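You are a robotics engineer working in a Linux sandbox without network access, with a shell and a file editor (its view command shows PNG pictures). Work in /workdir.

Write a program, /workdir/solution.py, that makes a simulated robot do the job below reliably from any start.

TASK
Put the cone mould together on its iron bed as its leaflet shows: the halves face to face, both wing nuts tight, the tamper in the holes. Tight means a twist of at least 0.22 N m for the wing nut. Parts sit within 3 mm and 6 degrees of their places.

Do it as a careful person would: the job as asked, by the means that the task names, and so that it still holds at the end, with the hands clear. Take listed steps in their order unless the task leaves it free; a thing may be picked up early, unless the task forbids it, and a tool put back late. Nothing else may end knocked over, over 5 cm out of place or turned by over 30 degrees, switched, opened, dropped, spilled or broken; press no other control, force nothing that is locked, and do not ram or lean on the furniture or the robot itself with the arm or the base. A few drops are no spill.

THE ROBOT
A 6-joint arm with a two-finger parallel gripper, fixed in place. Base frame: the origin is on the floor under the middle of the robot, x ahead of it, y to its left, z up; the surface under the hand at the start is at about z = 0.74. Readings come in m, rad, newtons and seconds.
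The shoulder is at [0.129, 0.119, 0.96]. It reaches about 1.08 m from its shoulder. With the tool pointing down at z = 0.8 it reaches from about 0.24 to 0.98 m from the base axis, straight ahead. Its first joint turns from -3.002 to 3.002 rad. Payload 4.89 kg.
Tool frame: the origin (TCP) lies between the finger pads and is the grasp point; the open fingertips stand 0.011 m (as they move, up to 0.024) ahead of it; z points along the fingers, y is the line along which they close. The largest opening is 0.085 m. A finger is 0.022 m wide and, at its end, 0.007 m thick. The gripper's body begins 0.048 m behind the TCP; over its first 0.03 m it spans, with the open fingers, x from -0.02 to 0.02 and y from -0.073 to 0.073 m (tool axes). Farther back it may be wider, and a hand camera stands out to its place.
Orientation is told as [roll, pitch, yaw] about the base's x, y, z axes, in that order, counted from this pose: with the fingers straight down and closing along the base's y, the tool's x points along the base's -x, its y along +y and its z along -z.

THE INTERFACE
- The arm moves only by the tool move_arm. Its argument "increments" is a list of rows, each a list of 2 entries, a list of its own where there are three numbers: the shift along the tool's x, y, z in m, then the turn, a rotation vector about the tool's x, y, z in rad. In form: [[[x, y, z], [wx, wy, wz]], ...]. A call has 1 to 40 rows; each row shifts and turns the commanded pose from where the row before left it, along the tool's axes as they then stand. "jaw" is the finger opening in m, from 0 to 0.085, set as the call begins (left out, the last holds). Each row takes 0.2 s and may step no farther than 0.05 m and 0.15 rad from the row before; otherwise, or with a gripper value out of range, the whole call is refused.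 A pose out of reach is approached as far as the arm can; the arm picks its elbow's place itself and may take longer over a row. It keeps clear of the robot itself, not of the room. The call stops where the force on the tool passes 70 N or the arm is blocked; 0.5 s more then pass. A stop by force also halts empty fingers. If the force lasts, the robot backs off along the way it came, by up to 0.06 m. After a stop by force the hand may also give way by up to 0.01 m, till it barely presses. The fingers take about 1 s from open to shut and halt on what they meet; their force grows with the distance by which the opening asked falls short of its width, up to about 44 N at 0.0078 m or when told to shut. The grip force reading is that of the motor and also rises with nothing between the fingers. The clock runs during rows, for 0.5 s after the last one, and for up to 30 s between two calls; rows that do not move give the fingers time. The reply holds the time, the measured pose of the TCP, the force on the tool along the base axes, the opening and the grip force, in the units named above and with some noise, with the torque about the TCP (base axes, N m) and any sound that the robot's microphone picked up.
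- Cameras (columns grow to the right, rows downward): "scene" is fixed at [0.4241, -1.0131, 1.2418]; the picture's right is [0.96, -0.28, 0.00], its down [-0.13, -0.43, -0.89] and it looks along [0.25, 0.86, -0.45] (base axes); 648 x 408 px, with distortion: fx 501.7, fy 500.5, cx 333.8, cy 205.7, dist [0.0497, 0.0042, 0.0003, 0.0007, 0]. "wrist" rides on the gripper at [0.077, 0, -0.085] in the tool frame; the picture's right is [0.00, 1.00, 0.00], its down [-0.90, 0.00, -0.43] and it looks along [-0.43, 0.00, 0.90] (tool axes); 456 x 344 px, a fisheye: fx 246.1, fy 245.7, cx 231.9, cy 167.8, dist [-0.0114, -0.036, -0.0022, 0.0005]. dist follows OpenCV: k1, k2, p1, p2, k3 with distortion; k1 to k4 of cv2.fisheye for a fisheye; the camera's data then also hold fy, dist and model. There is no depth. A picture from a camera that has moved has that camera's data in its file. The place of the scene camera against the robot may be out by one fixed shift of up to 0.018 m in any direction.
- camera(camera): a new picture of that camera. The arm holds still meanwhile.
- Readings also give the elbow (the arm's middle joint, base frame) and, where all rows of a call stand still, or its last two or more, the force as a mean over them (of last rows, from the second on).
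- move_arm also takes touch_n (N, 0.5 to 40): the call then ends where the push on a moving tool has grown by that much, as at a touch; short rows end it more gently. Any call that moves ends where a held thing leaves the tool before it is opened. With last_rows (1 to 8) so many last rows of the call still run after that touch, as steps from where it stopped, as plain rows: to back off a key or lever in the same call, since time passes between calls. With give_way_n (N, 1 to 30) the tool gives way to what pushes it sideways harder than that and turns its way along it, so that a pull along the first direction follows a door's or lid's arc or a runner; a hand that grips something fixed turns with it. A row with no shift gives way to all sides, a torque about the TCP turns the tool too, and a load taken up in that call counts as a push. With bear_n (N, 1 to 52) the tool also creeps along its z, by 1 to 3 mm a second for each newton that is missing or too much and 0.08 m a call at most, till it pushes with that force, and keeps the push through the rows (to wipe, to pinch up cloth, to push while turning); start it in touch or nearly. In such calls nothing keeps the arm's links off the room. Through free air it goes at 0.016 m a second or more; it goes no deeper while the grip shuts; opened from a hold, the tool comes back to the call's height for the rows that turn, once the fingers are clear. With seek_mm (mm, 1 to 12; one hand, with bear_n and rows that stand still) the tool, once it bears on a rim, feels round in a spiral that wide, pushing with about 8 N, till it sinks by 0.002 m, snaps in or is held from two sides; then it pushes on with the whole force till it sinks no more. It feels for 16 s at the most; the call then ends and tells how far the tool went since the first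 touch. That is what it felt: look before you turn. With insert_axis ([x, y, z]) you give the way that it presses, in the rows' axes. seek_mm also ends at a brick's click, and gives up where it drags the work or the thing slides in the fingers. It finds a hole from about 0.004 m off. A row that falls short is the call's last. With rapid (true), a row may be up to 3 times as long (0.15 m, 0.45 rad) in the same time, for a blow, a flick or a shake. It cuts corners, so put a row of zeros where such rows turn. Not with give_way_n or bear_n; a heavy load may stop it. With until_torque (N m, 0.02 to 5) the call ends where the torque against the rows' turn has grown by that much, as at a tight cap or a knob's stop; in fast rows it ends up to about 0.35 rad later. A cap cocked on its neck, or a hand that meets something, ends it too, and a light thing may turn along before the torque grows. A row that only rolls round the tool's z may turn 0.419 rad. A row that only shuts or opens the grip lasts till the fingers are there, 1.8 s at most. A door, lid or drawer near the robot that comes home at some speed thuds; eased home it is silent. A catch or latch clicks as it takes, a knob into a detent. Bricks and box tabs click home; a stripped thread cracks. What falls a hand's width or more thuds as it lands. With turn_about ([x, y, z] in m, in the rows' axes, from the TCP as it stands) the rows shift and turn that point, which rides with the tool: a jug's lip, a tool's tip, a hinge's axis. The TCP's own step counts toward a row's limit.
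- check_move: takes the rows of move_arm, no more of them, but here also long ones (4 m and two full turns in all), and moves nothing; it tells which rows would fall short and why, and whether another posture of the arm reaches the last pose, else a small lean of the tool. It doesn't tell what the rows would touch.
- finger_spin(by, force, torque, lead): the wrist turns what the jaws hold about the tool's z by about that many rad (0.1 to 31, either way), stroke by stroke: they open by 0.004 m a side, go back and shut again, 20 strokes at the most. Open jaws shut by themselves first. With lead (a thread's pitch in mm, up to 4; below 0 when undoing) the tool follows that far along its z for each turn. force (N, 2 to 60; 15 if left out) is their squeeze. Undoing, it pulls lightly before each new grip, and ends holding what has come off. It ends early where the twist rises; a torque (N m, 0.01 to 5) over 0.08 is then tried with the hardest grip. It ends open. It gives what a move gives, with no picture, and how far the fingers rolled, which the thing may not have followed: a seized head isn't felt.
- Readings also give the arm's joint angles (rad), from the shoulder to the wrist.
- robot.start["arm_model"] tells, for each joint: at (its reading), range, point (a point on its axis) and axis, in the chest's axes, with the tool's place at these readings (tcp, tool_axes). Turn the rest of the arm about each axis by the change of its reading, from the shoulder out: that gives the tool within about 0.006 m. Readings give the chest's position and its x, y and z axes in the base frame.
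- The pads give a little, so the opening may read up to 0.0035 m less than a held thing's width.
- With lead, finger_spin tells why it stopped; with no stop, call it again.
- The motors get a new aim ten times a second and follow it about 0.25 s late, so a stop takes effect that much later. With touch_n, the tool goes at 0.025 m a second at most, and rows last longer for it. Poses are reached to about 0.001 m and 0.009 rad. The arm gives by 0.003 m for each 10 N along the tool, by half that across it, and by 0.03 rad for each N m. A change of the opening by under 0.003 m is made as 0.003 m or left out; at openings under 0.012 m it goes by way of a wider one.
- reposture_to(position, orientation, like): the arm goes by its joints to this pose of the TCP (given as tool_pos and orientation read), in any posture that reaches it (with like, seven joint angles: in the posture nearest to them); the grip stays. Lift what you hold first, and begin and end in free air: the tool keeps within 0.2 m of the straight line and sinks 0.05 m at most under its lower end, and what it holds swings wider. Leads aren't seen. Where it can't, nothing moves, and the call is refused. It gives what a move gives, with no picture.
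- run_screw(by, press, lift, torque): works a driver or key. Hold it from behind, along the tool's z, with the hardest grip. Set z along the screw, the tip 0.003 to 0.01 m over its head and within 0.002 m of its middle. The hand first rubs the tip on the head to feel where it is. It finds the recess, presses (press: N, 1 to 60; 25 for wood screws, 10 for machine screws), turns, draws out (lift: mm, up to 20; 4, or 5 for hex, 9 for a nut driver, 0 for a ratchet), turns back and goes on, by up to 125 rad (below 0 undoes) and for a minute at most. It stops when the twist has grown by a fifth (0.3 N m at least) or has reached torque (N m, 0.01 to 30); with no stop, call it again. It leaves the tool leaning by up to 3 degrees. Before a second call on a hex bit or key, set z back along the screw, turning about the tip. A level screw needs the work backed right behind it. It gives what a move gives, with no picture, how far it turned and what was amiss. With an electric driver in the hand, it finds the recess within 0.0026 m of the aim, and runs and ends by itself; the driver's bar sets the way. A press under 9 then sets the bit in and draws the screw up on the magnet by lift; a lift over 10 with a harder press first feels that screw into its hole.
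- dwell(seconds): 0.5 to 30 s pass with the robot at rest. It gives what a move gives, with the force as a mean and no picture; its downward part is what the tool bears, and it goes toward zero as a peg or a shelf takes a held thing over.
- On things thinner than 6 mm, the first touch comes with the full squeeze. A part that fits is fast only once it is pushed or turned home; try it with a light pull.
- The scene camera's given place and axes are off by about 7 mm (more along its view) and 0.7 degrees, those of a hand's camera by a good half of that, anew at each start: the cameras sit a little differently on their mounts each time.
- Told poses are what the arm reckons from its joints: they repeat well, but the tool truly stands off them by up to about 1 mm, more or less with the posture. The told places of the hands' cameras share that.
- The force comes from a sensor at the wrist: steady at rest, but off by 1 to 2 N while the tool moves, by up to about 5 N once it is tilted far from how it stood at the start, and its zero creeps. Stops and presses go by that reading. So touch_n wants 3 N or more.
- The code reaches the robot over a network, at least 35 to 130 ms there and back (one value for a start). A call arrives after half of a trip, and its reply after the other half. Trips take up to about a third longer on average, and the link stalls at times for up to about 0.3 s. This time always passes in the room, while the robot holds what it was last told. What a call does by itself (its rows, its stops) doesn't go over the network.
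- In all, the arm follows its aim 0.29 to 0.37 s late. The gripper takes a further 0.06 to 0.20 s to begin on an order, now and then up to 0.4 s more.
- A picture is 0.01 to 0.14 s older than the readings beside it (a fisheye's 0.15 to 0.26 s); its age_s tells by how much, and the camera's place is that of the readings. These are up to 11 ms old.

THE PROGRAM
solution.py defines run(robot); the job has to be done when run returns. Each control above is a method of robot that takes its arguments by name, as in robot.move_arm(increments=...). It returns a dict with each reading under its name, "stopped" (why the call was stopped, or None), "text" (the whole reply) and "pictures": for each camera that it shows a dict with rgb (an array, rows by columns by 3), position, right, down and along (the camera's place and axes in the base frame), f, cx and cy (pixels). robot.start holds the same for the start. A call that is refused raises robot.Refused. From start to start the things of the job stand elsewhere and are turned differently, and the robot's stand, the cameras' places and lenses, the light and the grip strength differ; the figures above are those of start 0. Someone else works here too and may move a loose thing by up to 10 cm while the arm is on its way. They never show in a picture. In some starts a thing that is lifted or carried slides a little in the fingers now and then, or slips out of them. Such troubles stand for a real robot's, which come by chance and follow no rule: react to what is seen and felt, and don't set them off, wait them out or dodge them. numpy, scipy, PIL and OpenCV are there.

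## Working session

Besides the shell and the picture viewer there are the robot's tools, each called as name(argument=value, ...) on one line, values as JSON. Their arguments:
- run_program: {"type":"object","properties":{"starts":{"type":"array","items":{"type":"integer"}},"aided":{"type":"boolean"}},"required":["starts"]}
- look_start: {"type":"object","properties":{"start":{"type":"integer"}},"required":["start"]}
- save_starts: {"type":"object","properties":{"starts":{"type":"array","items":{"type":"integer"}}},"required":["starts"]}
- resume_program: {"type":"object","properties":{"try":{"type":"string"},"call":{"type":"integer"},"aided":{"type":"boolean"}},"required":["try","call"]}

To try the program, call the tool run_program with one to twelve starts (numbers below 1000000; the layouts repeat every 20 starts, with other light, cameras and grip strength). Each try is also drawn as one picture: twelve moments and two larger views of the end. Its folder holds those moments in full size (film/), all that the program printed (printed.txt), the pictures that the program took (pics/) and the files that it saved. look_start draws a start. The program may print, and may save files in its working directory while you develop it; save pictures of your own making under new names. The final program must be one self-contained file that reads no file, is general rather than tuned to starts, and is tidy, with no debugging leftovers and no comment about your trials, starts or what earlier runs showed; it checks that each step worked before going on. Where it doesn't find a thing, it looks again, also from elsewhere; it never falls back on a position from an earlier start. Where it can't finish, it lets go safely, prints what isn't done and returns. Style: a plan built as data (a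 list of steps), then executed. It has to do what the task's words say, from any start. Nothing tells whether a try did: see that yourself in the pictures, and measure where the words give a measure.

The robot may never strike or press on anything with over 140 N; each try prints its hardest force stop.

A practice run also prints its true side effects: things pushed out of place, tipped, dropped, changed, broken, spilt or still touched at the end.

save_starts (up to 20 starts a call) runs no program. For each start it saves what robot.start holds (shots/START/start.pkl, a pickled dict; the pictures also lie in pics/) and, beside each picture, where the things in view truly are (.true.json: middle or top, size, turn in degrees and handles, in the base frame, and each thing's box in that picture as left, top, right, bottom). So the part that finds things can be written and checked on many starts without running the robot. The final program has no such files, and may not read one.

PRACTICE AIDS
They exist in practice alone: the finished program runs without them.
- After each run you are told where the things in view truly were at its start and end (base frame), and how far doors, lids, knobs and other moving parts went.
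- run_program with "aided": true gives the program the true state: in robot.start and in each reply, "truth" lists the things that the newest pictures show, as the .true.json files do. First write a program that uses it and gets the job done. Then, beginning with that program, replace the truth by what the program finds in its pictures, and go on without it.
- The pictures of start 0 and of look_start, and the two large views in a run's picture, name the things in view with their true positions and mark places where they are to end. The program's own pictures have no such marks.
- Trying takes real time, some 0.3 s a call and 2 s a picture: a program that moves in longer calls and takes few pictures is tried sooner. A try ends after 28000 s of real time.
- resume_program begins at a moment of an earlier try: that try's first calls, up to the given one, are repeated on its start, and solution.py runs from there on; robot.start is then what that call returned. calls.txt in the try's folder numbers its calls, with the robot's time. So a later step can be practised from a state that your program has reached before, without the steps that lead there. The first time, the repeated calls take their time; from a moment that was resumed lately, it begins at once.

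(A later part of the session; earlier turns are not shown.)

```bash
cd /workdir; cat src/e_space.py src/f_kinds.py src/g_world.py
```

```text
# ------------------------------------------------------------------ keeping clear

FAR = 0.03


class Space:
    """Points that the hand and its load keep away from, besides the table."""

    def __init__(self, arm, points):
        self.arm, self.points = arm, points

    def gap(self, tool, opening, load=None):
        """The room left round the hand at this pose, up to FAR; below zero if it is out of reach."""
        solved, hand = self.arm.solve(tool), hand_shape(round(opening / MM))
        if solved is None:
            return -1.0
        wrist = solved[1]
        tall = self.points[self.points[:, 2] > wrist[:, 2].min() - 0.1]
        return min(self.gap_round(hand, tool), hand.lowest(tool, BULK) - TABLE_Z, wrist[:, 2].min() - TABLE_Z - 0.07,
                   np.linalg.norm(tall[:, None] - wrist, axis=2).min(initial=1) - 0.07,
                   FAR if load is None else self.gap_round(load.shape, tool @ load.pose))

    def gap_round(self, shape, pose):
        local, gap = carry(inverse(pose), self.points).T, FAR
        for corners, planes in zip(shape.corners, shape.planes):
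            low, high = corners.min(0)[:, None] - gap, corners.max(0)[:, None] + gap
            near = local[:, np.all((local > low) & (local < high), 0)]
            gap = (planes[:, :3] @ near + planes[:, 3:]).max(0).min(initial=gap)
        return gap

    def line(self, start, end):
        """Poses along the straight line, turning the way that the joints can."""
        first, last = self.arm.solve(start, True)[0], self.arm.solve(end, True)[0]
        count = int(max(np.abs(last - first).max() / 0.12, apart(start, end)[0] / 0.03)) + 1
        poses = []
        for share in np.arange(1, count) / count:
            poses.append(self.arm.forward(first + share * (last - first)))
            poses[-1][:3, 3] = start[:3, 3] + share * (end - start)[:3, 3]
        return poses + [end]

    def over(self, pose, height):
        """The pose raised to the height, and drawn in as far as the arm needs."""
        inward = unit((self.arm.points[0] - pose[:3, 3]) * [1, 1, 0])
        for pull in np.arange(0, 0.3, 0.015):
            raised = shift(*pull * inward + Z * max(0.0, height - pose[2, 3])) @ pose
            if self.arm.solve(raised):
                break
        return raised

    def route(self, start, end, opening, load=None, wanted=0.015):
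        """The lowest way from start to end that leaves enough room, or else the roomiest."""
        need = min(wanted, self.gap(end, opening, load) - MM)
        best = -np.inf, None
        for rise in (None, 0.0, 0.03, 0.06, 0.1, 0.15, 0.22):
            stops = [] if rise is None else [self.over(pose, max(start[2, 3], end[2, 3]) + rise) for pose in (start, end)]
            stops = [start, *stops, end]
            poses = [pose for a, b in zip(stops, stops[1:]) if max(apart(a, b)) > 1e-4 for pose in self.line(a, b)]
            spare = min((self.spare(pose, opening, load, need, start, end) for pose in poses), default=0.0)
            if spare >= 0:
                return poses
            best = max(best, (spare, poses), key=lambda option: option[0])
        return best[1] if best[0] > 4 * MM - need else None

    def spare(self, pose, opening, load, need, start, end):
        """Room beyond the need; away from both ends the way also leads over whatever may lie on the table."""
        lowest = hand_shape(round(opening / MM)).lowest(pose)
        if load is not None:
            lowest = min(lowest, load.shape.lowest(pose @ load.pose))
        away = min(np.linalg.norm((pose - other)[:2, 3]) for other in (start, end))
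        return min(self.gap(pose, opening, load) - min(need, apart(pose, start)[0] / 4),
                   lowest - TABLE_Z - min(0.06, 0.008 + away))

    def vantage(self, target, distance, azimuth, opening=WIDEST):
        """A pose from which the wrist camera looks at the target, as nearly along the azimuth as can be."""
        options = itertools.product(np.arange(-7, 9) * np.pi / 8, (0, -0.2, 0.2, -0.4, -0.6), (1, 1.2, 1.5, 1.9))
        for swing, lean, longer in sorted(options, key=lambda o: abs(o[0]) + 2 * abs(o[1]) + 2 * o[2]):
            pose = turn(Z, azimuth + swing) @ DOWN @ turn(Y, lean)
            pose[:3, 3] = target - carry(pose @ CAMERA, Z * distance * longer)
            if pose[2, 3] > TABLE_Z + 0.07 and self.gap(pose, opening) > 0.02:
                return pose
        return None


# ------------------------------------------------------------------ how the parts lie and are held

@dataclass(eq=False)
class Grip:
    """The tool's pose in a part's frame and the width between the pads. A fine grip will do for assembly."""
    pose: np.ndarray
    width: float
    cost: float
    fine: bool


def grips(centre, closing, side, width, depth, angles=range(0, 360, 15), aside=0.0, cost=0.0, fine=()):
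    """The hand comes from the side, turned by each angle about the closing axis, till its tips are depth past the centre."""
    frame = shift(*np.multiply(centre, MM))
    frame[:3, :3] = np.c_[np.cross(side, closing), closing, -side]
    tips = shift(aside * MM, 0, depth * MM - tip_depth(width * MM))
    return [Grip(frame @ turn(Y, np.radians(angle)) @ tips @ flip, width * MM, cost, angle in fine)
            for angle in angles for flip in (np.eye(4), HALF_TURN)]


def pin_grips(angle, side):
    """On the tamper's two inner pins, clear of their collars."""
    sine, cosine = np.sin(np.radians(angle)), np.cos(np.radians(angle))
    return [grip for less in (0, 2.5) for grip in grips(
        (0, 0, -9 - (13 + 8.6 * sine) / cosine), side * X, side * Y, 28.2, (7.5 - 11 * abs(sine)) / cosine - less,
        [angle], cost=abs(angle - 20) / 30 + less / 3)]


@dataclass(eq=False)
class Kind:
    """stances: how it lies by itself; propped: how else it may be found; twins: turns that leave it the same."""
    name: str
    shape: Shape
    stances: list
    twins: list
    grips: list
    propped: list = field(default_factory=list)

    def __post_init__(self):
        self.stances, self.propped = ([self.shape.standing(s) for s in group] for group in (self.stances, self.propped))


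UPRIGHT, ON_SIDE, UPSIDE_DOWN, ON_END = np.eye(4), turn(X, np.pi / 2), turn(X, np.pi), turn(Y, np.pi / 2)
STEEP, ROLLS = (0, 15, 345), (0.33, -0.33)
HALF = Kind("mould half", half_shape(), [UPRIGHT, ON_SIDE, ON_SIDE.T, UPSIDE_DOWN, ON_END, ON_END.T], [UPRIGHT], [
    *grips((0, 8, 30), Y, Z, 16, 6, fine=STEEP),
    *grips((0, 8, 30), Y, Z, 16, -4, cost=0.6, fine=STEEP),
    *grips((25, 8, 30), Y, Z, 16, 6, cost=1.5), *grips((-25, 8, 30), Y, Z, 16, 6, cost=1.5),
    *grips((0, 8, 23), Z, Y, 46, 5), *grips((0, 8, 23), Z, Y, 46, -3, cost=0.6)])
CLAMP = Kind("end clamp", clamp_shape(), [UPRIGHT, ON_SIDE, ON_END, ON_END.T], [UPRIGHT, shift(z=0.034) @ UPSIDE_DOWN], [
    *grips((-10, 0, 17), Y, Z, 47.6, 3, fine=(*STEEP, 30, 330, 150, 165, 180, 195, 210)),
    *grips((-10, 0, 17), Y, Z, 47.6, -6, cost=0.6, fine=(0, 180)),
    *grips((-9.6, 0, 17), X, Z, 44.2, -3, (0, 180), cost=1),
    *grips((-15.5, 20, 17), X, Z, 56, 3, cost=1.5), *grips((-15.5, -20, 17), X, Z, 56, 3, cost=1.5),
    *grips((-10, 0, 17), Z, Y, 34, 0)])
PLATE = Kind("filling plate", plate_shape(), [UPRIGHT], [
    twin @ flip for twin in (UPRIGHT, shift(z=0.0097) @ UPSIDE_DOWN) for flip in (UPRIGHT, HALF_TURN)], [
    *[grip for x in (0, -25, 25) for grip in grips((x, 0, 4.85), Y, Z, 41.8, 3.4, (0, 180), cost=abs(x) / 25, fine=(0, 180))],
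    *[grip for x in (0, -25, 25, -50, 50) for grip in grips((x, 0, 4.85), Y, Z, 41.8, 0.5, cost=1 + abs(x) / 25)]],
    propped=[ON_SIDE])
NUT = Kind("wing nut", nut_shape(), [ON_SIDE, UPRIGHT], [UPRIGHT, HALF_TURN], [
    *grips((0, 0, 17.8), X, Z, 39, 11, [0], fine=[0]),
    *grips((0, 0, 17.8), X, Z, 39, 11, (10, -10), cost=3, fine=(10, -10)),
    *[grip for sign in (1, -1) for grip in grips((0, 0, 17.8), X, Z, 39, 4, sign * np.arange(35, 60, 5), -5 * sign)],
    *[grip for sign in (1, -1) for grip in grips((0, 0, 17.8), X, Z, 39, 5.5, [sign * 75], -5 * sign)],
    *[Grip(turn(Z, roll) @ grip.pose, grip.width, 4, False)
      for roll in ROLLS for grip in grips((0, 0, 17.8), X, Z, 38, 8.3, (90, 270))],
    *grips((0, 0, 17.8), X, Z, 39, 6.5, (90, 270)), *grips((0, 0, 17.8), X, Z, 39, 3.5, cost=2),
    *grips((0, 0, 10), Z, Y, 20, 6, (0, 180), cost=1), *grips((0, 0, 10), Z, Y, 20, 3, cost=1.5),
    *grips((0, 0, 5), Y, Z, 16.5, 1, [0], cost=0.5)],
    propped=[ON_SIDE @ turn(Z, roll) for roll in ROLLS])
TAMPER = Kind("pin tamper", tamper_shape(), [ON_SIDE, UPSIDE_DOWN], [UPRIGHT, HALF_TURN], [
    *grips((0, 0, 9), Y, Z, 17, 4.3, (*STEEP, 30, 330), fine=STEEP),
    *[grip for x in (-25, 25) for grip in grips((x, 0, 9), Y, Z, 17, 4.3, STEEP, cost=1, fine=[0])],
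    *[grip for angle in (-45, -30, -15, 0, 10, 20, 30) for side in (1, -1) for grip in pin_grips(angle, side)],
    *[grip for side in (1, -1) for grip in grips((0, 8.5 * side, 4.3), Z, side * Y, 26.7, 5.5, [0], cost=1.5)],
    *[grip for x in (-60, 60) for grip in grips((x, 0, 8.8), Z, Y, 17.7, 4, cost=2)]],
    propped=[UPRIGHT])


# ------------------------------------------------------------------ what stands where

BED, REST, LEAFLET = bed_shape(), rest_shape(), leaflet_shape()
BOARD = np.array([(x, 0.12 * up - 0.005, 0.265 * up) for x in np.linspace(-0.21, 0.21, 29) for up in np.linspace(0, 1, 20)])
BACK_OF_TABLE = np.vstack([BOARD + [x, 0, 0] for x in (-0.42, 0.42)])
LEDGES = np.array([POCKET_FLOOR, BED_TOP, REST_TOP, MOULD_TOP, PLATE_TOP]) * MM


class Mishap(Exception):
    """Something did not go as meant. The job recovers from it and tries the step again."""


@dataclass(eq=False)
class Part(Body):
    """A part of the mould. views: those that show it where it is now; seated: it is at its place."""
    kind: Kind = None
    views: list = field(default_factory=list)
    lost: bool = True
    seated: bool = False

    def put(self, pose, slack=FLAT, views=()):
        self.pose, self.anchor, self.slack, self.views, self.lost = pose, pose, slack, list(views), False


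class World:
    """The things on the table as the cameras have found them, and the hand's ways among them."""

    def __init__(self, hand):
        self.hand, self.bed, self.rest, self.leaflets = hand, None, None, []
        self.parts = [Part(kind.shape, np.eye(4), kind=kind) for kind in (HALF, HALF, CLAMP, CLAMP, PLATE, TAMPER, NUT, NUT)]
        self.strays, self.floor, self.floor_room = np.zeros((0, 3)), None, None

    def bodies(self, *but):
        known = [self.bed, self.rest, *self.leaflets, *(part for part in self.parts if not part.lost)]
        return [body for body in known if body is not None and body not in but]

    def loose(self, *but):
        return [part for part in self.parts if not (part.lost or part.seated or part in but)]

    def space(self, *but):
        boards = [carry(leaflet.pose, BOARD) for leaflet in self.leaflets]
        boards += [carry(leaflet.pose, BACK_OF_TABLE) for leaflet in self.leaflets[:1]]
        return Space(self.hand.arm, np.vstack([self.strays, *boards, *(body.cloud for body in self.bodies(*but))]))

    def travel(self, pose, opening=None, load=None):
        """Goes to the pose by a clear way: with the jaws set to the opening, or with a load in them."""
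        hand, options = self.hand, {} if opening is None else {"jaw": float(opening)}
        width = hand.opening
        for _ in range(3):
            way = self.space().route(hand.pose, pose, max(opening or 0, hand.opening), load)
            if way is None:
                raise Mishap("there is no clear way")
            if hand.move(*way, still=2, **options) and apart(hand.pose, pose)[0] < 5 * MM:
                return
            stopped = hand.reply["stopped"] or "it fell short"
            hand.weigh()
            if "left the tool" not in stopped or load is not None and hand.opening < width - 4 * MM:
                break
        raise Mishap(f"the arm stopped on its way ({stopped})")

    def regard(self, target, distance, azimuths):
        """Views of the target along each azimuth, counted from the arm's own line to it."""
        views = []
        for azimuth in azimuths:
            space = self.space()
            pose = space.vantage(target, distance, heading(target - self.hand.arm.points[0]) + azimuth)
            if pose is not None and space.route(self.hand.pose, pose, WIDEST) is not None:
                self.travel(pose, WIDEST)
                views.append(self.hand.look())
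        return views

    def find_bed(self):
        """Looks where the scene camera suggests, then all round the robot. Gives the views that show the bed."""
        scene = Hull([View(self.hand.robot.camera(camera="scene")["pictures"]["scene"])],
                     shift(z=TABLE_Z), (-0.4, -1.1), (1.2, 1.2, 0.04), 0.008)
        hints = [pose[:3, 3] for _, pose in Search(scene, BED, []).guesses([UPRIGHT])[:1]]
        hints += [self.hand.arm.points[0] * [1, 1, 0] + [0.68 * np.cos(a), 0.68 * np.sin(a), TABLE_Z]
                  for a in (0.8, 0.3, -0.2, -0.7, 1.3, -1.2)]
        for hint in hints:
            views = self.regard(hint, 0.41, (0, 0.9, -0.9))
            guesses = views and Search(Hull(views, shift(*hint), (-0.3, -0.3), (0.3, 0.3, 0.05), 0.006), BED, []).guesses([UPRIGHT])
            if guesses:
                bed = Body(BED, guesses[0][1], FLAT)
                refine({bed: views}, [], (4, 3, 2, 1.5, 1), self.hand.mount)
                fit = Fit(bed, views, [])
                log("bed", fit.edges, fit.colour, bed.pose) #DEV
                if fit.good and fit.edges > 0.4:
                    self.bed = bed
                    return views
                self.hand.mount[:] = np.eye(4)
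        raise Mishap("the iron bed was not found")

    def find_leaflets(self, views):
        hull = Hull(views, self.bed.pose, (-0.8, -0.4), (0.8, 0.4, 0.016), 0.008)
        while len(self.leaflets) < 3:
            fits = Search(hull, LEAFLET, self.bodies()).find([UPRIGHT], False, 1)
            if not fits or fits[0].edges < 0.5:
                break
            self.leaflets.append(fits[0].body)
        self.leaflets.sort(key=lambda leaflet: apart(leaflet.pose, self.bed.pose)[0])

    def calibrate(self, views):
        """Fits the bed, and the camera's place on the hand, to close views from all sides. Gives those views."""
        close = self.regard(self.bed.pose[:3, 3] + 0.02 * Z, 0.25, (-1.57, -0.5, 0.5, 1.57))
        views, mount = views + close, self.hand.mount
        pads = Body(pads_shape(views[0].opening), np.eye(4), np.full(6, 1e-5))
        in_hand = [View(view.picture, np.eye(4), view.opening, mount) for view in views[:4]]
        refine({self.bed: views}, [], (5, 4, 3, 2), mount)
        found = refine({self.bed: views, pads: in_hand}, [], (4, 3, 2, 1.5, 1, 1, 0.7, 0.7), mount)
        log("calibrated", [a / b for a, b in found.values()], self.bed.pose, difference(mount, np.eye(4)) * 1000) #DEV
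        return close

    def survey(self):
        """Finds the bed, the leaflet, the rest, the parts and whatever else stands near."""
        views = self.find_bed()
        self.find_leaflets(views)
        if not self.leaflets:
            views += self.regard(self.bed.pose[:3, 3], 0.45, (0.45, -0.45, 1.5, -1.5))
            self.find_leaflets(views)
        views += self.calibrate(views)
        if carry(inverse(self.bed.pose), self.hand.arm.points[0])[1] > 0:
            self.bed = Body(BED, self.bed.pose @ HALF_TURN, FLAT)
        for x, y, azimuth in ((-0.22, 0, 0.8), (-0.17, -0.14, 0), (0, -0.15, -0.6), (0.17, -0.13, 0), (0.2, 0.04, -0.8)):
            views += self.regard(carry(self.bed.pose, [x, y, 0]), 0.25, [azimuth])
        self.find_leaflets(views)
        hull = Hull(views, self.bed.pose, (-0.4, -0.32), (0.4, 0.32, 0.07), 0.004)
        self.rest = next((fit.body for fit in Search(hull, REST, self.bodies()).find([UPRIGHT], False)), None)
        self.search(hull)
        self.chart(views)
        self.find_lost()

    def chart(self, views):
        """Notes the things that are not of the job, and how much free table there is round each spot."""
        hull = Hull(views, self.bed.pose, (-0.42, -0.33), (0.42, 0.33, 0.2), 0.006)
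        points = hull.points.reshape(*hull.size, 3)
        known = cKDTree(np.vstack([body.cloud for body in self.bodies()])[:, :2])
        strays = hull.strays(self.bodies()) & (known.query(points[..., :1, :2])[0] > 0.015)
        self.strays = points[strays & ~ndimage.binary_erosion(strays) & (points[..., 2] > TABLE_Z + 0.008)]
        room = ndimage.distance_transform_edt(np.pad((hull.top > 0) & ~strays[..., 0], 1))[1:-1, 1:-1] * hull.step
        self.floor, self.floor_room = points[::2, ::2, 0, :2].reshape(-1, 2), room[::2, ::2].ravel()

    def search(self, hull, heights=(0.0,)):
        """Looks in the hull for each lost part, lying at any of the heights. What is in doubt gets a closer look."""
        for part in self.parts:
            if part.lost:
                stances = [shift(z=height) @ stance for height in heights for stance in part.kind.stances + part.kind.propped]
                for fit in Search(hull, part.shape, self.bodies()).find(stances):
                    log("search", part.kind.name, fit.edges, fit.colour, fit.body.slack is FLAT, fit.body.pose) #DEV
                    if self.at_hand(fit.body.middle):
                        part.put(fit.body.pose, fit.body.slack, hull.views)
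                        if fit.edges > 0.52 or self.examine(part):
                            break
                        part.pose = np.eye(4)

    def at_hand(self, point):
        """Whether the point lies within reach and in front of the leaflet."""
        return (np.linalg.norm((point - self.hand.arm.points[0])[:2]) < 1.05
                and all(carry(inverse(leaflet.pose), point)[1] < 0 for leaflet in self.leaflets[:1]))

    def examine(self, part):
        """Finds anew, from close by, how the part lies at about its pose. If it is not there, it is lost."""
        spot, reach = shift(*part.middle[:2], TABLE_Z), part.shape.radius + 0.03
        views = self.regard(part.middle, 0.12 + reach, (-1.1, 0, 1.1))
        part.lost = True
        if views:
            self.notice(views)
            hull = Hull(views, spot, (-reach, -reach), (reach, reach, 0.12), 0.003)
            hull.top[:] = 1
            stances = [inverse(spot) @ part.pose, *part.kind.stances, *part.kind.propped]
            for fit in Search(hull, part.shape, self.bodies()).find(stances, places=2)[:1]:
                log("examine", part.kind.name, fit.edges, fit.colour, fit.body.slack is FLAT, fit.body.pose, difference(fit.body.pose, part.pose) * 1000) #DEV
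                if fit.edges > (0.36 if part.kind is NUT else 0.44):
                    part.put(fit.body.pose, fit.body.slack, views)
        return not part.lost

    def find_lost(self):
        """Looks for the lost parts where they were last, and then all over the table."""
        for part in self.parts:
            if part.lost and part.pose[2, 3] > 0 and not self.examine(part):
                spot = shift(*part.middle[:2], TABLE_Z)
                views = self.regard(spot[:3, 3], 0.23, (-1.0, 0, 1.0))
                if views:
                    self.notice(views)
                    hull = Hull(views, spot, (-0.2, -0.2), (0.2, 0.2, 0.12), 0.004)
                    self.search(hull)
                    self.search(hull, LEDGES)
        for azimuths in ((0.3, -1.2), (-0.3, 1.2)):
            if any(part.lost for part in self.parts):
                views = [view for y in (-0.17, 0.07) for x in (-0.22, 0, 0.2)
                         for view in self.regard(carry(self.bed.pose, [x, y, 0]), 0.24, azimuths)]
                self.notice(views)
                hull = Hull(views, self.bed.pose, (-0.4, -0.32), (0.4, 0.32, 0.12), 0.004)
                self.search(hull)
                self.search(hull, LEDGES)
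                self.chart(views)

    def notice(self, views):
        """Marks the loose parts as lost where the views show the table in their place."""
        for part in self.loose():
            right, table, shown = sum(view.agreement(part, self.bodies()) for view in views)
            if shown > 25 and table > 0.35 * shown:
                log("vanished", part.kind.name, right, table, shown) #DEV
                part.lost = True

    def track(self, part, view):
        """Brings the part's pose up to date with a close view, unless it has been moved."""
        others, spot = self.bodies(part), shift(*part.middle[:2], TABLE_Z)
        here = Fit(Body(part.shape, part.pose, FLAT), [view], others, 2 * MM)
        hull = Hull([view], spot, (-0.14, -0.14), (0.14, 0.14, 0.07), 0.004)
        rivals = Search(hull, part.shape, others).find([inverse(spot) @ part.pose], False, 1)
        log("track", part.kind.name, here.edges, here.colour, here.merit, difference(here.body.pose, part.pose) * 1000, [(rival.merit, np.linalg.norm(rival.body.middle - here.body.middle) * 1000) for rival in rivals]) #DEV
        part.lost = not here.good or any(rival.merit > 1.3 * max(here.merit, 0) + 5 for rival in rivals)
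        self.notice([view])
        if part.lost:
            raise Mishap(f"the {part.kind.name} is not where it was")
        part.views.append(view)
        if part.slack is FLAT:
            part.pose = here.body.pose
        else:
            refine({part: best_views(part.views, part.middle, 4, others)}, others)

    def spots(self, part):
        """Roomy places on the table for the part, the best first."""
        points = np.vstack([self.space(part).points, carry(self.bed.pose, BED.cloud * [1.25, 1.6, 1])])[:, :2]
        room = np.minimum(self.floor_room, cKDTree(points).query(self.floor)[0]) - part.shape.radius
        reach = np.linalg.norm(self.floor - self.hand.arm.points[0][:2], axis=1)
        merit = (np.minimum(room, 0.05) - 0.1 * np.linalg.norm(self.floor - part.middle[:2], axis=1)
                 - 0.3 * np.maximum(np.abs(reach - 0.58) - 0.08, 0))
        spots = []
        for index in np.argsort(-merit):
            if len(spots) < 8 and room[index] > -0.3 * part.shape.radius and self.floor_room[index] > part.shape.radius:
                if all(np.linalg.norm(self.floor[index] - spot) > 0.04 for spot in spots):
                    spots.append(self.floor[index])
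        return spots
```

```bash
cd /workdir; cat src/h_plan.py src/i_job.py
```

```text
# ------------------------------------------------------------------ choosing grips

TIPPED_ON_REST = shift(0, -0.009, REST_TOP * MM) @ turn(X, np.radians(35)) @ shift(y=0.009)


@dataclass(eq=False)
class Hold:
    """A grip that has room on a part at some pose. reach: where the tool goes for it, in the part's frame."""
    grip: Grip
    reach: np.ndarray
    pose: np.ndarray
    opening: float
    cost: float


@dataclass(eq=False)
class Move:
    """A part is taken by one hold and let go at the other. If that is not its place, it comes to lie at result."""
    part: Part
    take: Hold
    give: Hold
    cost: float
    result: np.ndarray = None


@dataclass(eq=False)
class Berth:
    """A way to set a part down, on the table or in a fixed frame: its pose when let go and afterwards,
    the grips that put it there and those that lead on from there."""
    release: np.ndarray
    result: np.ndarray
    puts: list
    frame: np.ndarray = None
    cost: float = 0.0
    onward: list = None


def workable(grip, pose):
    """Whether, on a part at this pose, the grip comes from above and clears the table."""
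    tool, hand = pose @ grip.pose, hand_shape(round(grip.width / MM))
    return (tool[2, 2] < -0.55 and hand.lowest(tool, FINGERS) > TABLE_Z - 0.7 * MM
            and hand.lowest(tool, BULK) > TABLE_Z + 3 * MM)


def standoff(tool, share=1.0):
    """The pose back along the tool from which the hand comes in, with its tips above all loose parts."""
    return tool @ shift(z=-share * max(0.025, (TABLE_Z + 0.055 - carry(tool, 0.02 * Z)[2]) / -tool[2, 2]))


def cheapest(options):
    return sorted(filter(None, options), key=lambda option: option.cost)


class Planner:
    """Chooses a part's next move: to its place if one grip serves both ends, or else to where it can be held better."""

    def __init__(self, world, part, *ignored):
        self.world, self.part, self.kind = world, part, part.kind
        self.space = world.space(part, *ignored)
        self.loose = Space(None, np.vstack([np.zeros((0, 3))] + [other.cloud for other in world.loose(part, *ignored)]))

    def space_at(self, pose):
        near = np.linalg.norm((self.space.points - pose[:3, 3])[:, :2], axis=1) < 0.25
        near |= self.space.points[:, 2] > TABLE_Z + 0.1
        return Space(self.space.arm, np.vstack([self.space.points[near], carry(pose, self.part.shape.cloud)]))

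    @staticmethod
    def hold(space, grip, reach, pose, cost=0.0):
        tool = pose @ reach
        gap, opening = max(((space.gap(tool, grip.width + spare), grip.width + spare) for spare in (7 * MM, 11 * MM, 18 * MM)),
                           key=lambda option: option[0] - 0.05 * option[1])
        for share in (0.2, 0.5, 1):
            gap = min(gap, space.gap(standoff(tool, share), opening)) if gap > 1.5 * MM else 0.0
        if gap <= 1.5 * MM:
            return None
        return Hold(grip, reach, pose, opening, cost + grip.cost + space.arm.strain(tool) + 4 * MM / gap)

    def holds(self, grips_, pose):
        """Those of the grips that have room on the part at the pose, the best first."""
        space = self.space_at(pose)
        return cheapest(self.hold(space, grip, grip.pose, pose) for grip in grips_ if workable(grip, pose))

    def skewed(self):
        """Holds that meet the part at a slant; it swings into line as the jaws close."""
        pose, space = self.part.pose, self.space_at(self.part.pose)
        slants = itertools.product((0, 0.25, -0.25, 0.5, -0.5), (0, 0.15, -0.15, 0.3, -0.3, 0.5, -0.5))
        for grip, (twist, lean) in itertools.product(self.kind.grips, list(slants)):
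            pads = shift(z=tip_depth(grip.width) - 4 * MM)
            tool = pose @ grip.pose @ pads @ turn(Z, twist) @ turn(X, lean) @ inverse(pads)
            if tool[2, 2] < -0.85:
                sunk = TABLE_Z + 0.5 * MM - hand_shape(round(grip.width / MM)).lowest(tool, FINGERS)
                tool = shift(z=max(0.0, sunk)) @ tool
                x, y, z = carry(inverse(tool @ pads), self.part.cloud).T
                between = y[(np.abs(x) < 0.01) & (z < 2 * MM) & (np.abs(y) < grip.width / 2 + 6 * MM)]
                if min(between.max(initial=0), -between.min(initial=0)) > grip.width / 2 - 1.5 * MM:
                    yield self.hold(space, grip, inverse(pose) @ tool, pose, 60 * self.part.shape.radius * abs(twist) + 4 * abs(lean))

    def takes(self, skew=False):
        if self.loose.gap_round(self.part.shape, shift(z=5 * MM) @ self.part.pose) < -2 * MM:
            return []
        return cheapest(self.skewed()) if skew else self.holds(self.kind.grips, self.part.pose)

    def gives(self, places, hover):
        """The fine holds on the part at any of the places, to which it comes straight down from so far above."""
        fine = [grip for grip in self.kind.grips if grip.fine]
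        return [hold for place in places if self.loose.gap_round(self.part.shape, place) > 3 * MM
                for twin in self.kind.twins for hold in self.holds(fine, place @ twin)
                if self.space.gap(shift(z=hover + 0.008) @ hold.pose @ hold.reach, hold.grip.width) > 2 * MM]

    def choose(self, gives=None, skew=False):
        """The next move toward one of the holds at the part's place; with none, a move aside. None if there is none."""
        takes = self.takes(skew)
        direct = cheapest(Move(self.part, take, give, take.cost + give.cost)
                          for take in takes for give in gives or () if take.grip is give.grip and not skew)
        if direct or not takes or gives == []:
            return direct[0] if direct else None
        spots = self.world.spots(self.part)
        for berths in self.berths([give.grip for give in gives] if gives else [g for g in self.kind.grips if g.fine]):
            moves = []
            for spot in spots:
                moves = cheapest(moves + [move for berth in berths for move in self.stagings(takes, spot, berth)])
                if moves and (spot is not spots[0] or moves[0].cost < takes[0].cost + berths[0].cost + 3):
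                    break
            if moves:
                return moves[0]
        return None

    def berths(self, wanted):
        """Ways to set the part down, grouped by the number of moves then left."""
        table, all_grips = shift(z=TABLE_Z), self.kind.grips
        poses = [stance @ twin for stance in self.kind.stances for twin in self.kind.twins]
        left = [Berth(pose, pose, [grip for grip in all_grips if workable(grip, table @ pose)]) for pose in poses]
        if self.kind is TAMPER and self.world.rest is not None:
            for frame, twin in itertools.product((self.world.rest.pose, self.world.rest.pose @ HALF_TURN), self.kind.twins):
                puts = [hold.grip for hold in self.holds(all_grips, frame @ TIPPED_ON_REST @ twin) if not hold.grip.fine]
                left.append(Berth(TIPPED_ON_REST @ twin, shift(z=REST_TOP * MM) @ twin, puts, frame))
        if self.kind is NUT:
            for lean, twin in itertools.product((0.38, 0.63), self.kind.twins):
                release = shift(y=-8 * MM) @ turn(X, lean) @ shift(y=8 * MM) @ twin
                puts = [grip for grip in all_grips if workable(grip, table @ release) and not workable(grip, table)]
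                left.append(Berth(release, twin, puts, cost=6 * lean))
        for _ in range(3):
            for berth in left:
                berth.cost += 10
                berth.onward = [grip for grip in all_grips if grip in wanted and workable(grip, table @ berth.result)]
            berths, left = [berth for berth in left if berth.onward], [berth for berth in left if not berth.onward]
            yield berths
            wanted = {grip for berth in berths for grip in berth.puts}

    def stagings(self, takes, spot, berth):
        """Moves that set the part down in this way, on the rest or at the spot."""
        frames, space = [berth.frame], self.loose
        if berth.frame is None:
            centred = shift(*-carry(berth.result, self.part.shape.middle)[:2])
            frames, space = [shift(*spot, TABLE_Z) @ turn(Z, yaw) @ centred for yaw in np.arange(8) * np.pi / 4], self.space
        takes = [take for take in takes if take.grip in berth.puts][:6]
        onward = cheapest(berth.onward)[:8]
        for frame in frames if takes else ():
            if space.gap_round(self.part.shape, frame @ berth.release) > 8 * MM:
                gives = self.holds(dict.fromkeys(take.grip for take in takes), frame @ berth.release)
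                for after in self.holds(onward, frame @ berth.result)[:1] if gives else ():
                    yield from (Move(self.part, take, give, berth.cost + take.cost + give.cost + after.cost, frame @ berth.result)
                                for take in takes for give in gives if take.grip is give.grip)


def next_move(world, parts, places=None, hover=0.0):
    """The best move of one of the parts toward the places (with none: aside), or of a part that is in the way."""
    def gives(planner):
        return None if places is None else planner.gives(places, hover)

    planners = [Planner(world, part) for part in parts]
    for skew in (False, True):
        for move in cheapest(planner.choose(gives(planner), skew) for planner in planners):
            return move
        for part in parts:
            for other in sorted(world.loose(part), key=lambda other: np.linalg.norm(other.middle - part.middle))[:4]:
                own, freed = Planner(world, part), Planner(world, part, other)
                if len(freed.takes(skew)) > len(own.takes(skew)) or len(gives(freed) or ()) > len(gives(own) or ()):
                    move = Planner(world, other).choose(None, skew)
                    if move:
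                        return move
    raise Mishap("no grip reaches the part" if parts else "the part was not found")


# ------------------------------------------------------------------ picking and placing

IN_HAND = np.array([0.0004, 1e-5, 0.01, 1e-4, 0.3, 1e-4])


class Mover:
    """Carries parts about, and watches that they stay in the fingers."""

    def __init__(self, world):
        self.world, self.hand = world, world.hand
        self.move = self.load = self.seen = self.origin = None

    def take(self, move):
        hand, part, hold = self.hand, move.part, move.take
        self.world.travel(standoff(part.pose @ hold.reach), hold.opening)
        self.world.track(part, hand.look())
        tool = part.pose @ hold.reach
        hand.move(standoff(tool, 0.9))
        part.lost = True
        if not hand.move(tool, stride=0.005, touch_n=7):
            raise Mishap(f"the fingers met something beside the {part.kind.name}")
        hand.move(tool, still=1)
        self.origin = hand.pose
        hand.jaws(hold.grip.width - 2 * MM, 1)
        hand.jaws(0, 1)
        log("shut", hand.opening * 1000, hold.grip.width * 1000, hand.reply["grasp_force"], difference(hand.pose, tool) * 1000, hand.force) #DEV
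        if not -5 * MM < hand.opening - hold.grip.width < 3 * MM:
            hand.jaws(hold.opening)
            raise Mishap(f"the {part.kind.name} is not between the pads as it should be")
        slip = difference(inverse(hand.pose) @ part.pose @ hold.grip.pose, np.eye(4)) * [1, 0, 1, 0, 1, 0]
        self.move, self.load = move, Body(part.shape, nudged(np.eye(4), slip) @ inverse(hold.grip.pose))
        self.seen = self.sight(self.load.pose).body.pose
        self.lift()

    def sight(self, pose, reach=0.0):
        """The load fitted to a new picture, in the tool's frame."""
        view = self.hand.look()
        fit = Fit(Body(self.load.shape, pose, IN_HAND), [View(view.picture, np.eye(4), view.opening, view.mount)], [], reach)
        log("sight", fit.edges, fit.colour, difference(fit.body.pose, pose)[[0, 2, 4]] * 1000, "w", self.hand.opening * 1000) #DEV
        return fit

    def holding(self):
        return self.load is not None and self.hand.opening > self.move.take.grip.width - 6 * MM

    def lift(self):
        """Raises the load straight up till it is free of what it stood on."""
        space, pose = self.world.space(), self.hand.pose @ self.load.pose
        rise = next((rise for rise in np.arange(0.015, 0.075, 0.005)
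                     if space.gap_round(self.load.shape, shift(z=rise) @ pose) > 1.5 * MM), 0.02)
        self.hand.move(shift(z=rise) @ self.hand.pose, stride=0.008, still=1)

    def bring(self, pose, hover):
        """Carries the load over the pose. Gives the tool's pose that puts it there, however it has slid."""
        self.world.travel(shift(z=hover + 0.008) @ pose @ inverse(self.load.pose), load=self.load)
        if not self.holding():
            raise Mishap(f"the {self.move.part.kind.name} has slipped out of the fingers")
        seen = self.sight(self.seen, 3 * MM).body
        if min(np.linalg.norm(carry(before, seen.shape.cloud) - seen.cloud, axis=1).mean()
               for before in (self.seen, self.load.pose)) > 1.4 * MM:
            log("slid", seen.pose @ inverse(self.seen)) #DEV
            self.load.pose, self.seen = seen.pose @ inverse(self.seen) @ self.load.pose, seen.pose
        return pose @ inverse(self.load.pose)

    def lower(self, tool, push, stride=0.003):
        """Goes down to the pose and a little on, till it touches. Gives how far above the pose that is."""
        self.hand.move(shift(z=-0.004) @ tool, stride=stride, touch_n=push)
        log("lowered", difference(self.hand.pose, tool) * 1000, self.hand.force, self.hand.reply["stopped"]) #DEV
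        return self.hand.pose[2, 3] - tool[2, 3]

    def insert(self, tool, hover, play=2 * MM):
        """Lets the load down to its place, feeling for the way in where it lands on a rim."""
        hand = self.hand
        hand.settle(shift(z=hover) @ tool)
        log("settled", difference(hand.pose, shift(z=hover) @ tool) * 1000) #DEV
        for _ in range(3):
            if self.lower(tool, 6) < play:
                return
            hand.rows([np.zeros(6)], bear_n=8, seek_mm=3, insert_axis=(-hand.pose[2, :3]).tolist())
            log("sought", difference(hand.pose, tool) * 1000, hand.reply["text"][-300:]) #DEV
            tool = shift(*(hand.pose - tool)[:2, 3]) @ tool
        if hand.pose[2, 3] - tool[2, 3] > play:
            raise Mishap(f"the {self.move.part.kind.name} does not go down to its place")

    def release(self, opening, pose):
        """Lets go of the part, which then lies at the pose, and draws back."""
        self.hand.jaws(opening)
        self.move.part.put(pose)
        self.move = self.load = None
        self.hand.move(standoff(self.hand.pose), stride=0.01, still=1)

    def stage(self, move):
        """Carries out a move that sets its part down for a new grip."""
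        log("STAGE", move.part.kind.name, move.cost, move.part.pose @ move.take.reach, "->", move.give.pose @ move.give.reach) #DEV
        self.take(move)
        tool = self.bring(move.give.pose, 0.012)
        self.hand.move(shift(z=0.008) @ tool, stride=0.004, touch_n=6)
        if self.lower(tool, 3, 0.002) > 6 * MM:
            raise Mishap(f"something lies where the {move.part.kind.name} was to be set down")
        self.release(move.give.opening, move.result)
        if not self.world.examine(move.part):
            raise Mishap(f"the {move.part.kind.name} does not lie where it was set down")

    def fetch(self, kind, places, hover):
        """Takes a loose part of the kind with a grip that serves at one of the places, in as many moves as that needs."""
        for _ in range(6):
            move = next_move(self.world, [part for part in self.world.loose() if part.kind is kind], places, hover)
            if move.result is None:
                log("FETCH", kind.name, move.cost, move.part.pose @ move.take.reach, "->", move.give.pose @ move.give.reach) #DEV
                self.take(move)
                return move
            self.stage(move)
        raise Mishap(f"no grip takes the {kind.name} to its place")

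    def let_go(self):
        """Puts back what is held, and draws the hand out of whatever it is in."""
        hand, part = self.hand, self.move and self.move.part
        hand.weigh()
        if self.holding():
            self.lift()
            self.world.travel(shift(z=0.03) @ self.origin, load=self.load)
            self.lower(self.origin, 4)
            self.release(self.move.take.opening, hand.pose @ self.load.pose)
            part.lost = True
            return
        if part:
            part.pose = shift(z=TABLE_Z) @ part.shape.standing(hand.pose @ self.load.pose)
        self.move = self.load = None
        hand.move(standoff(hand.pose), stride=0.01, still=1)
```

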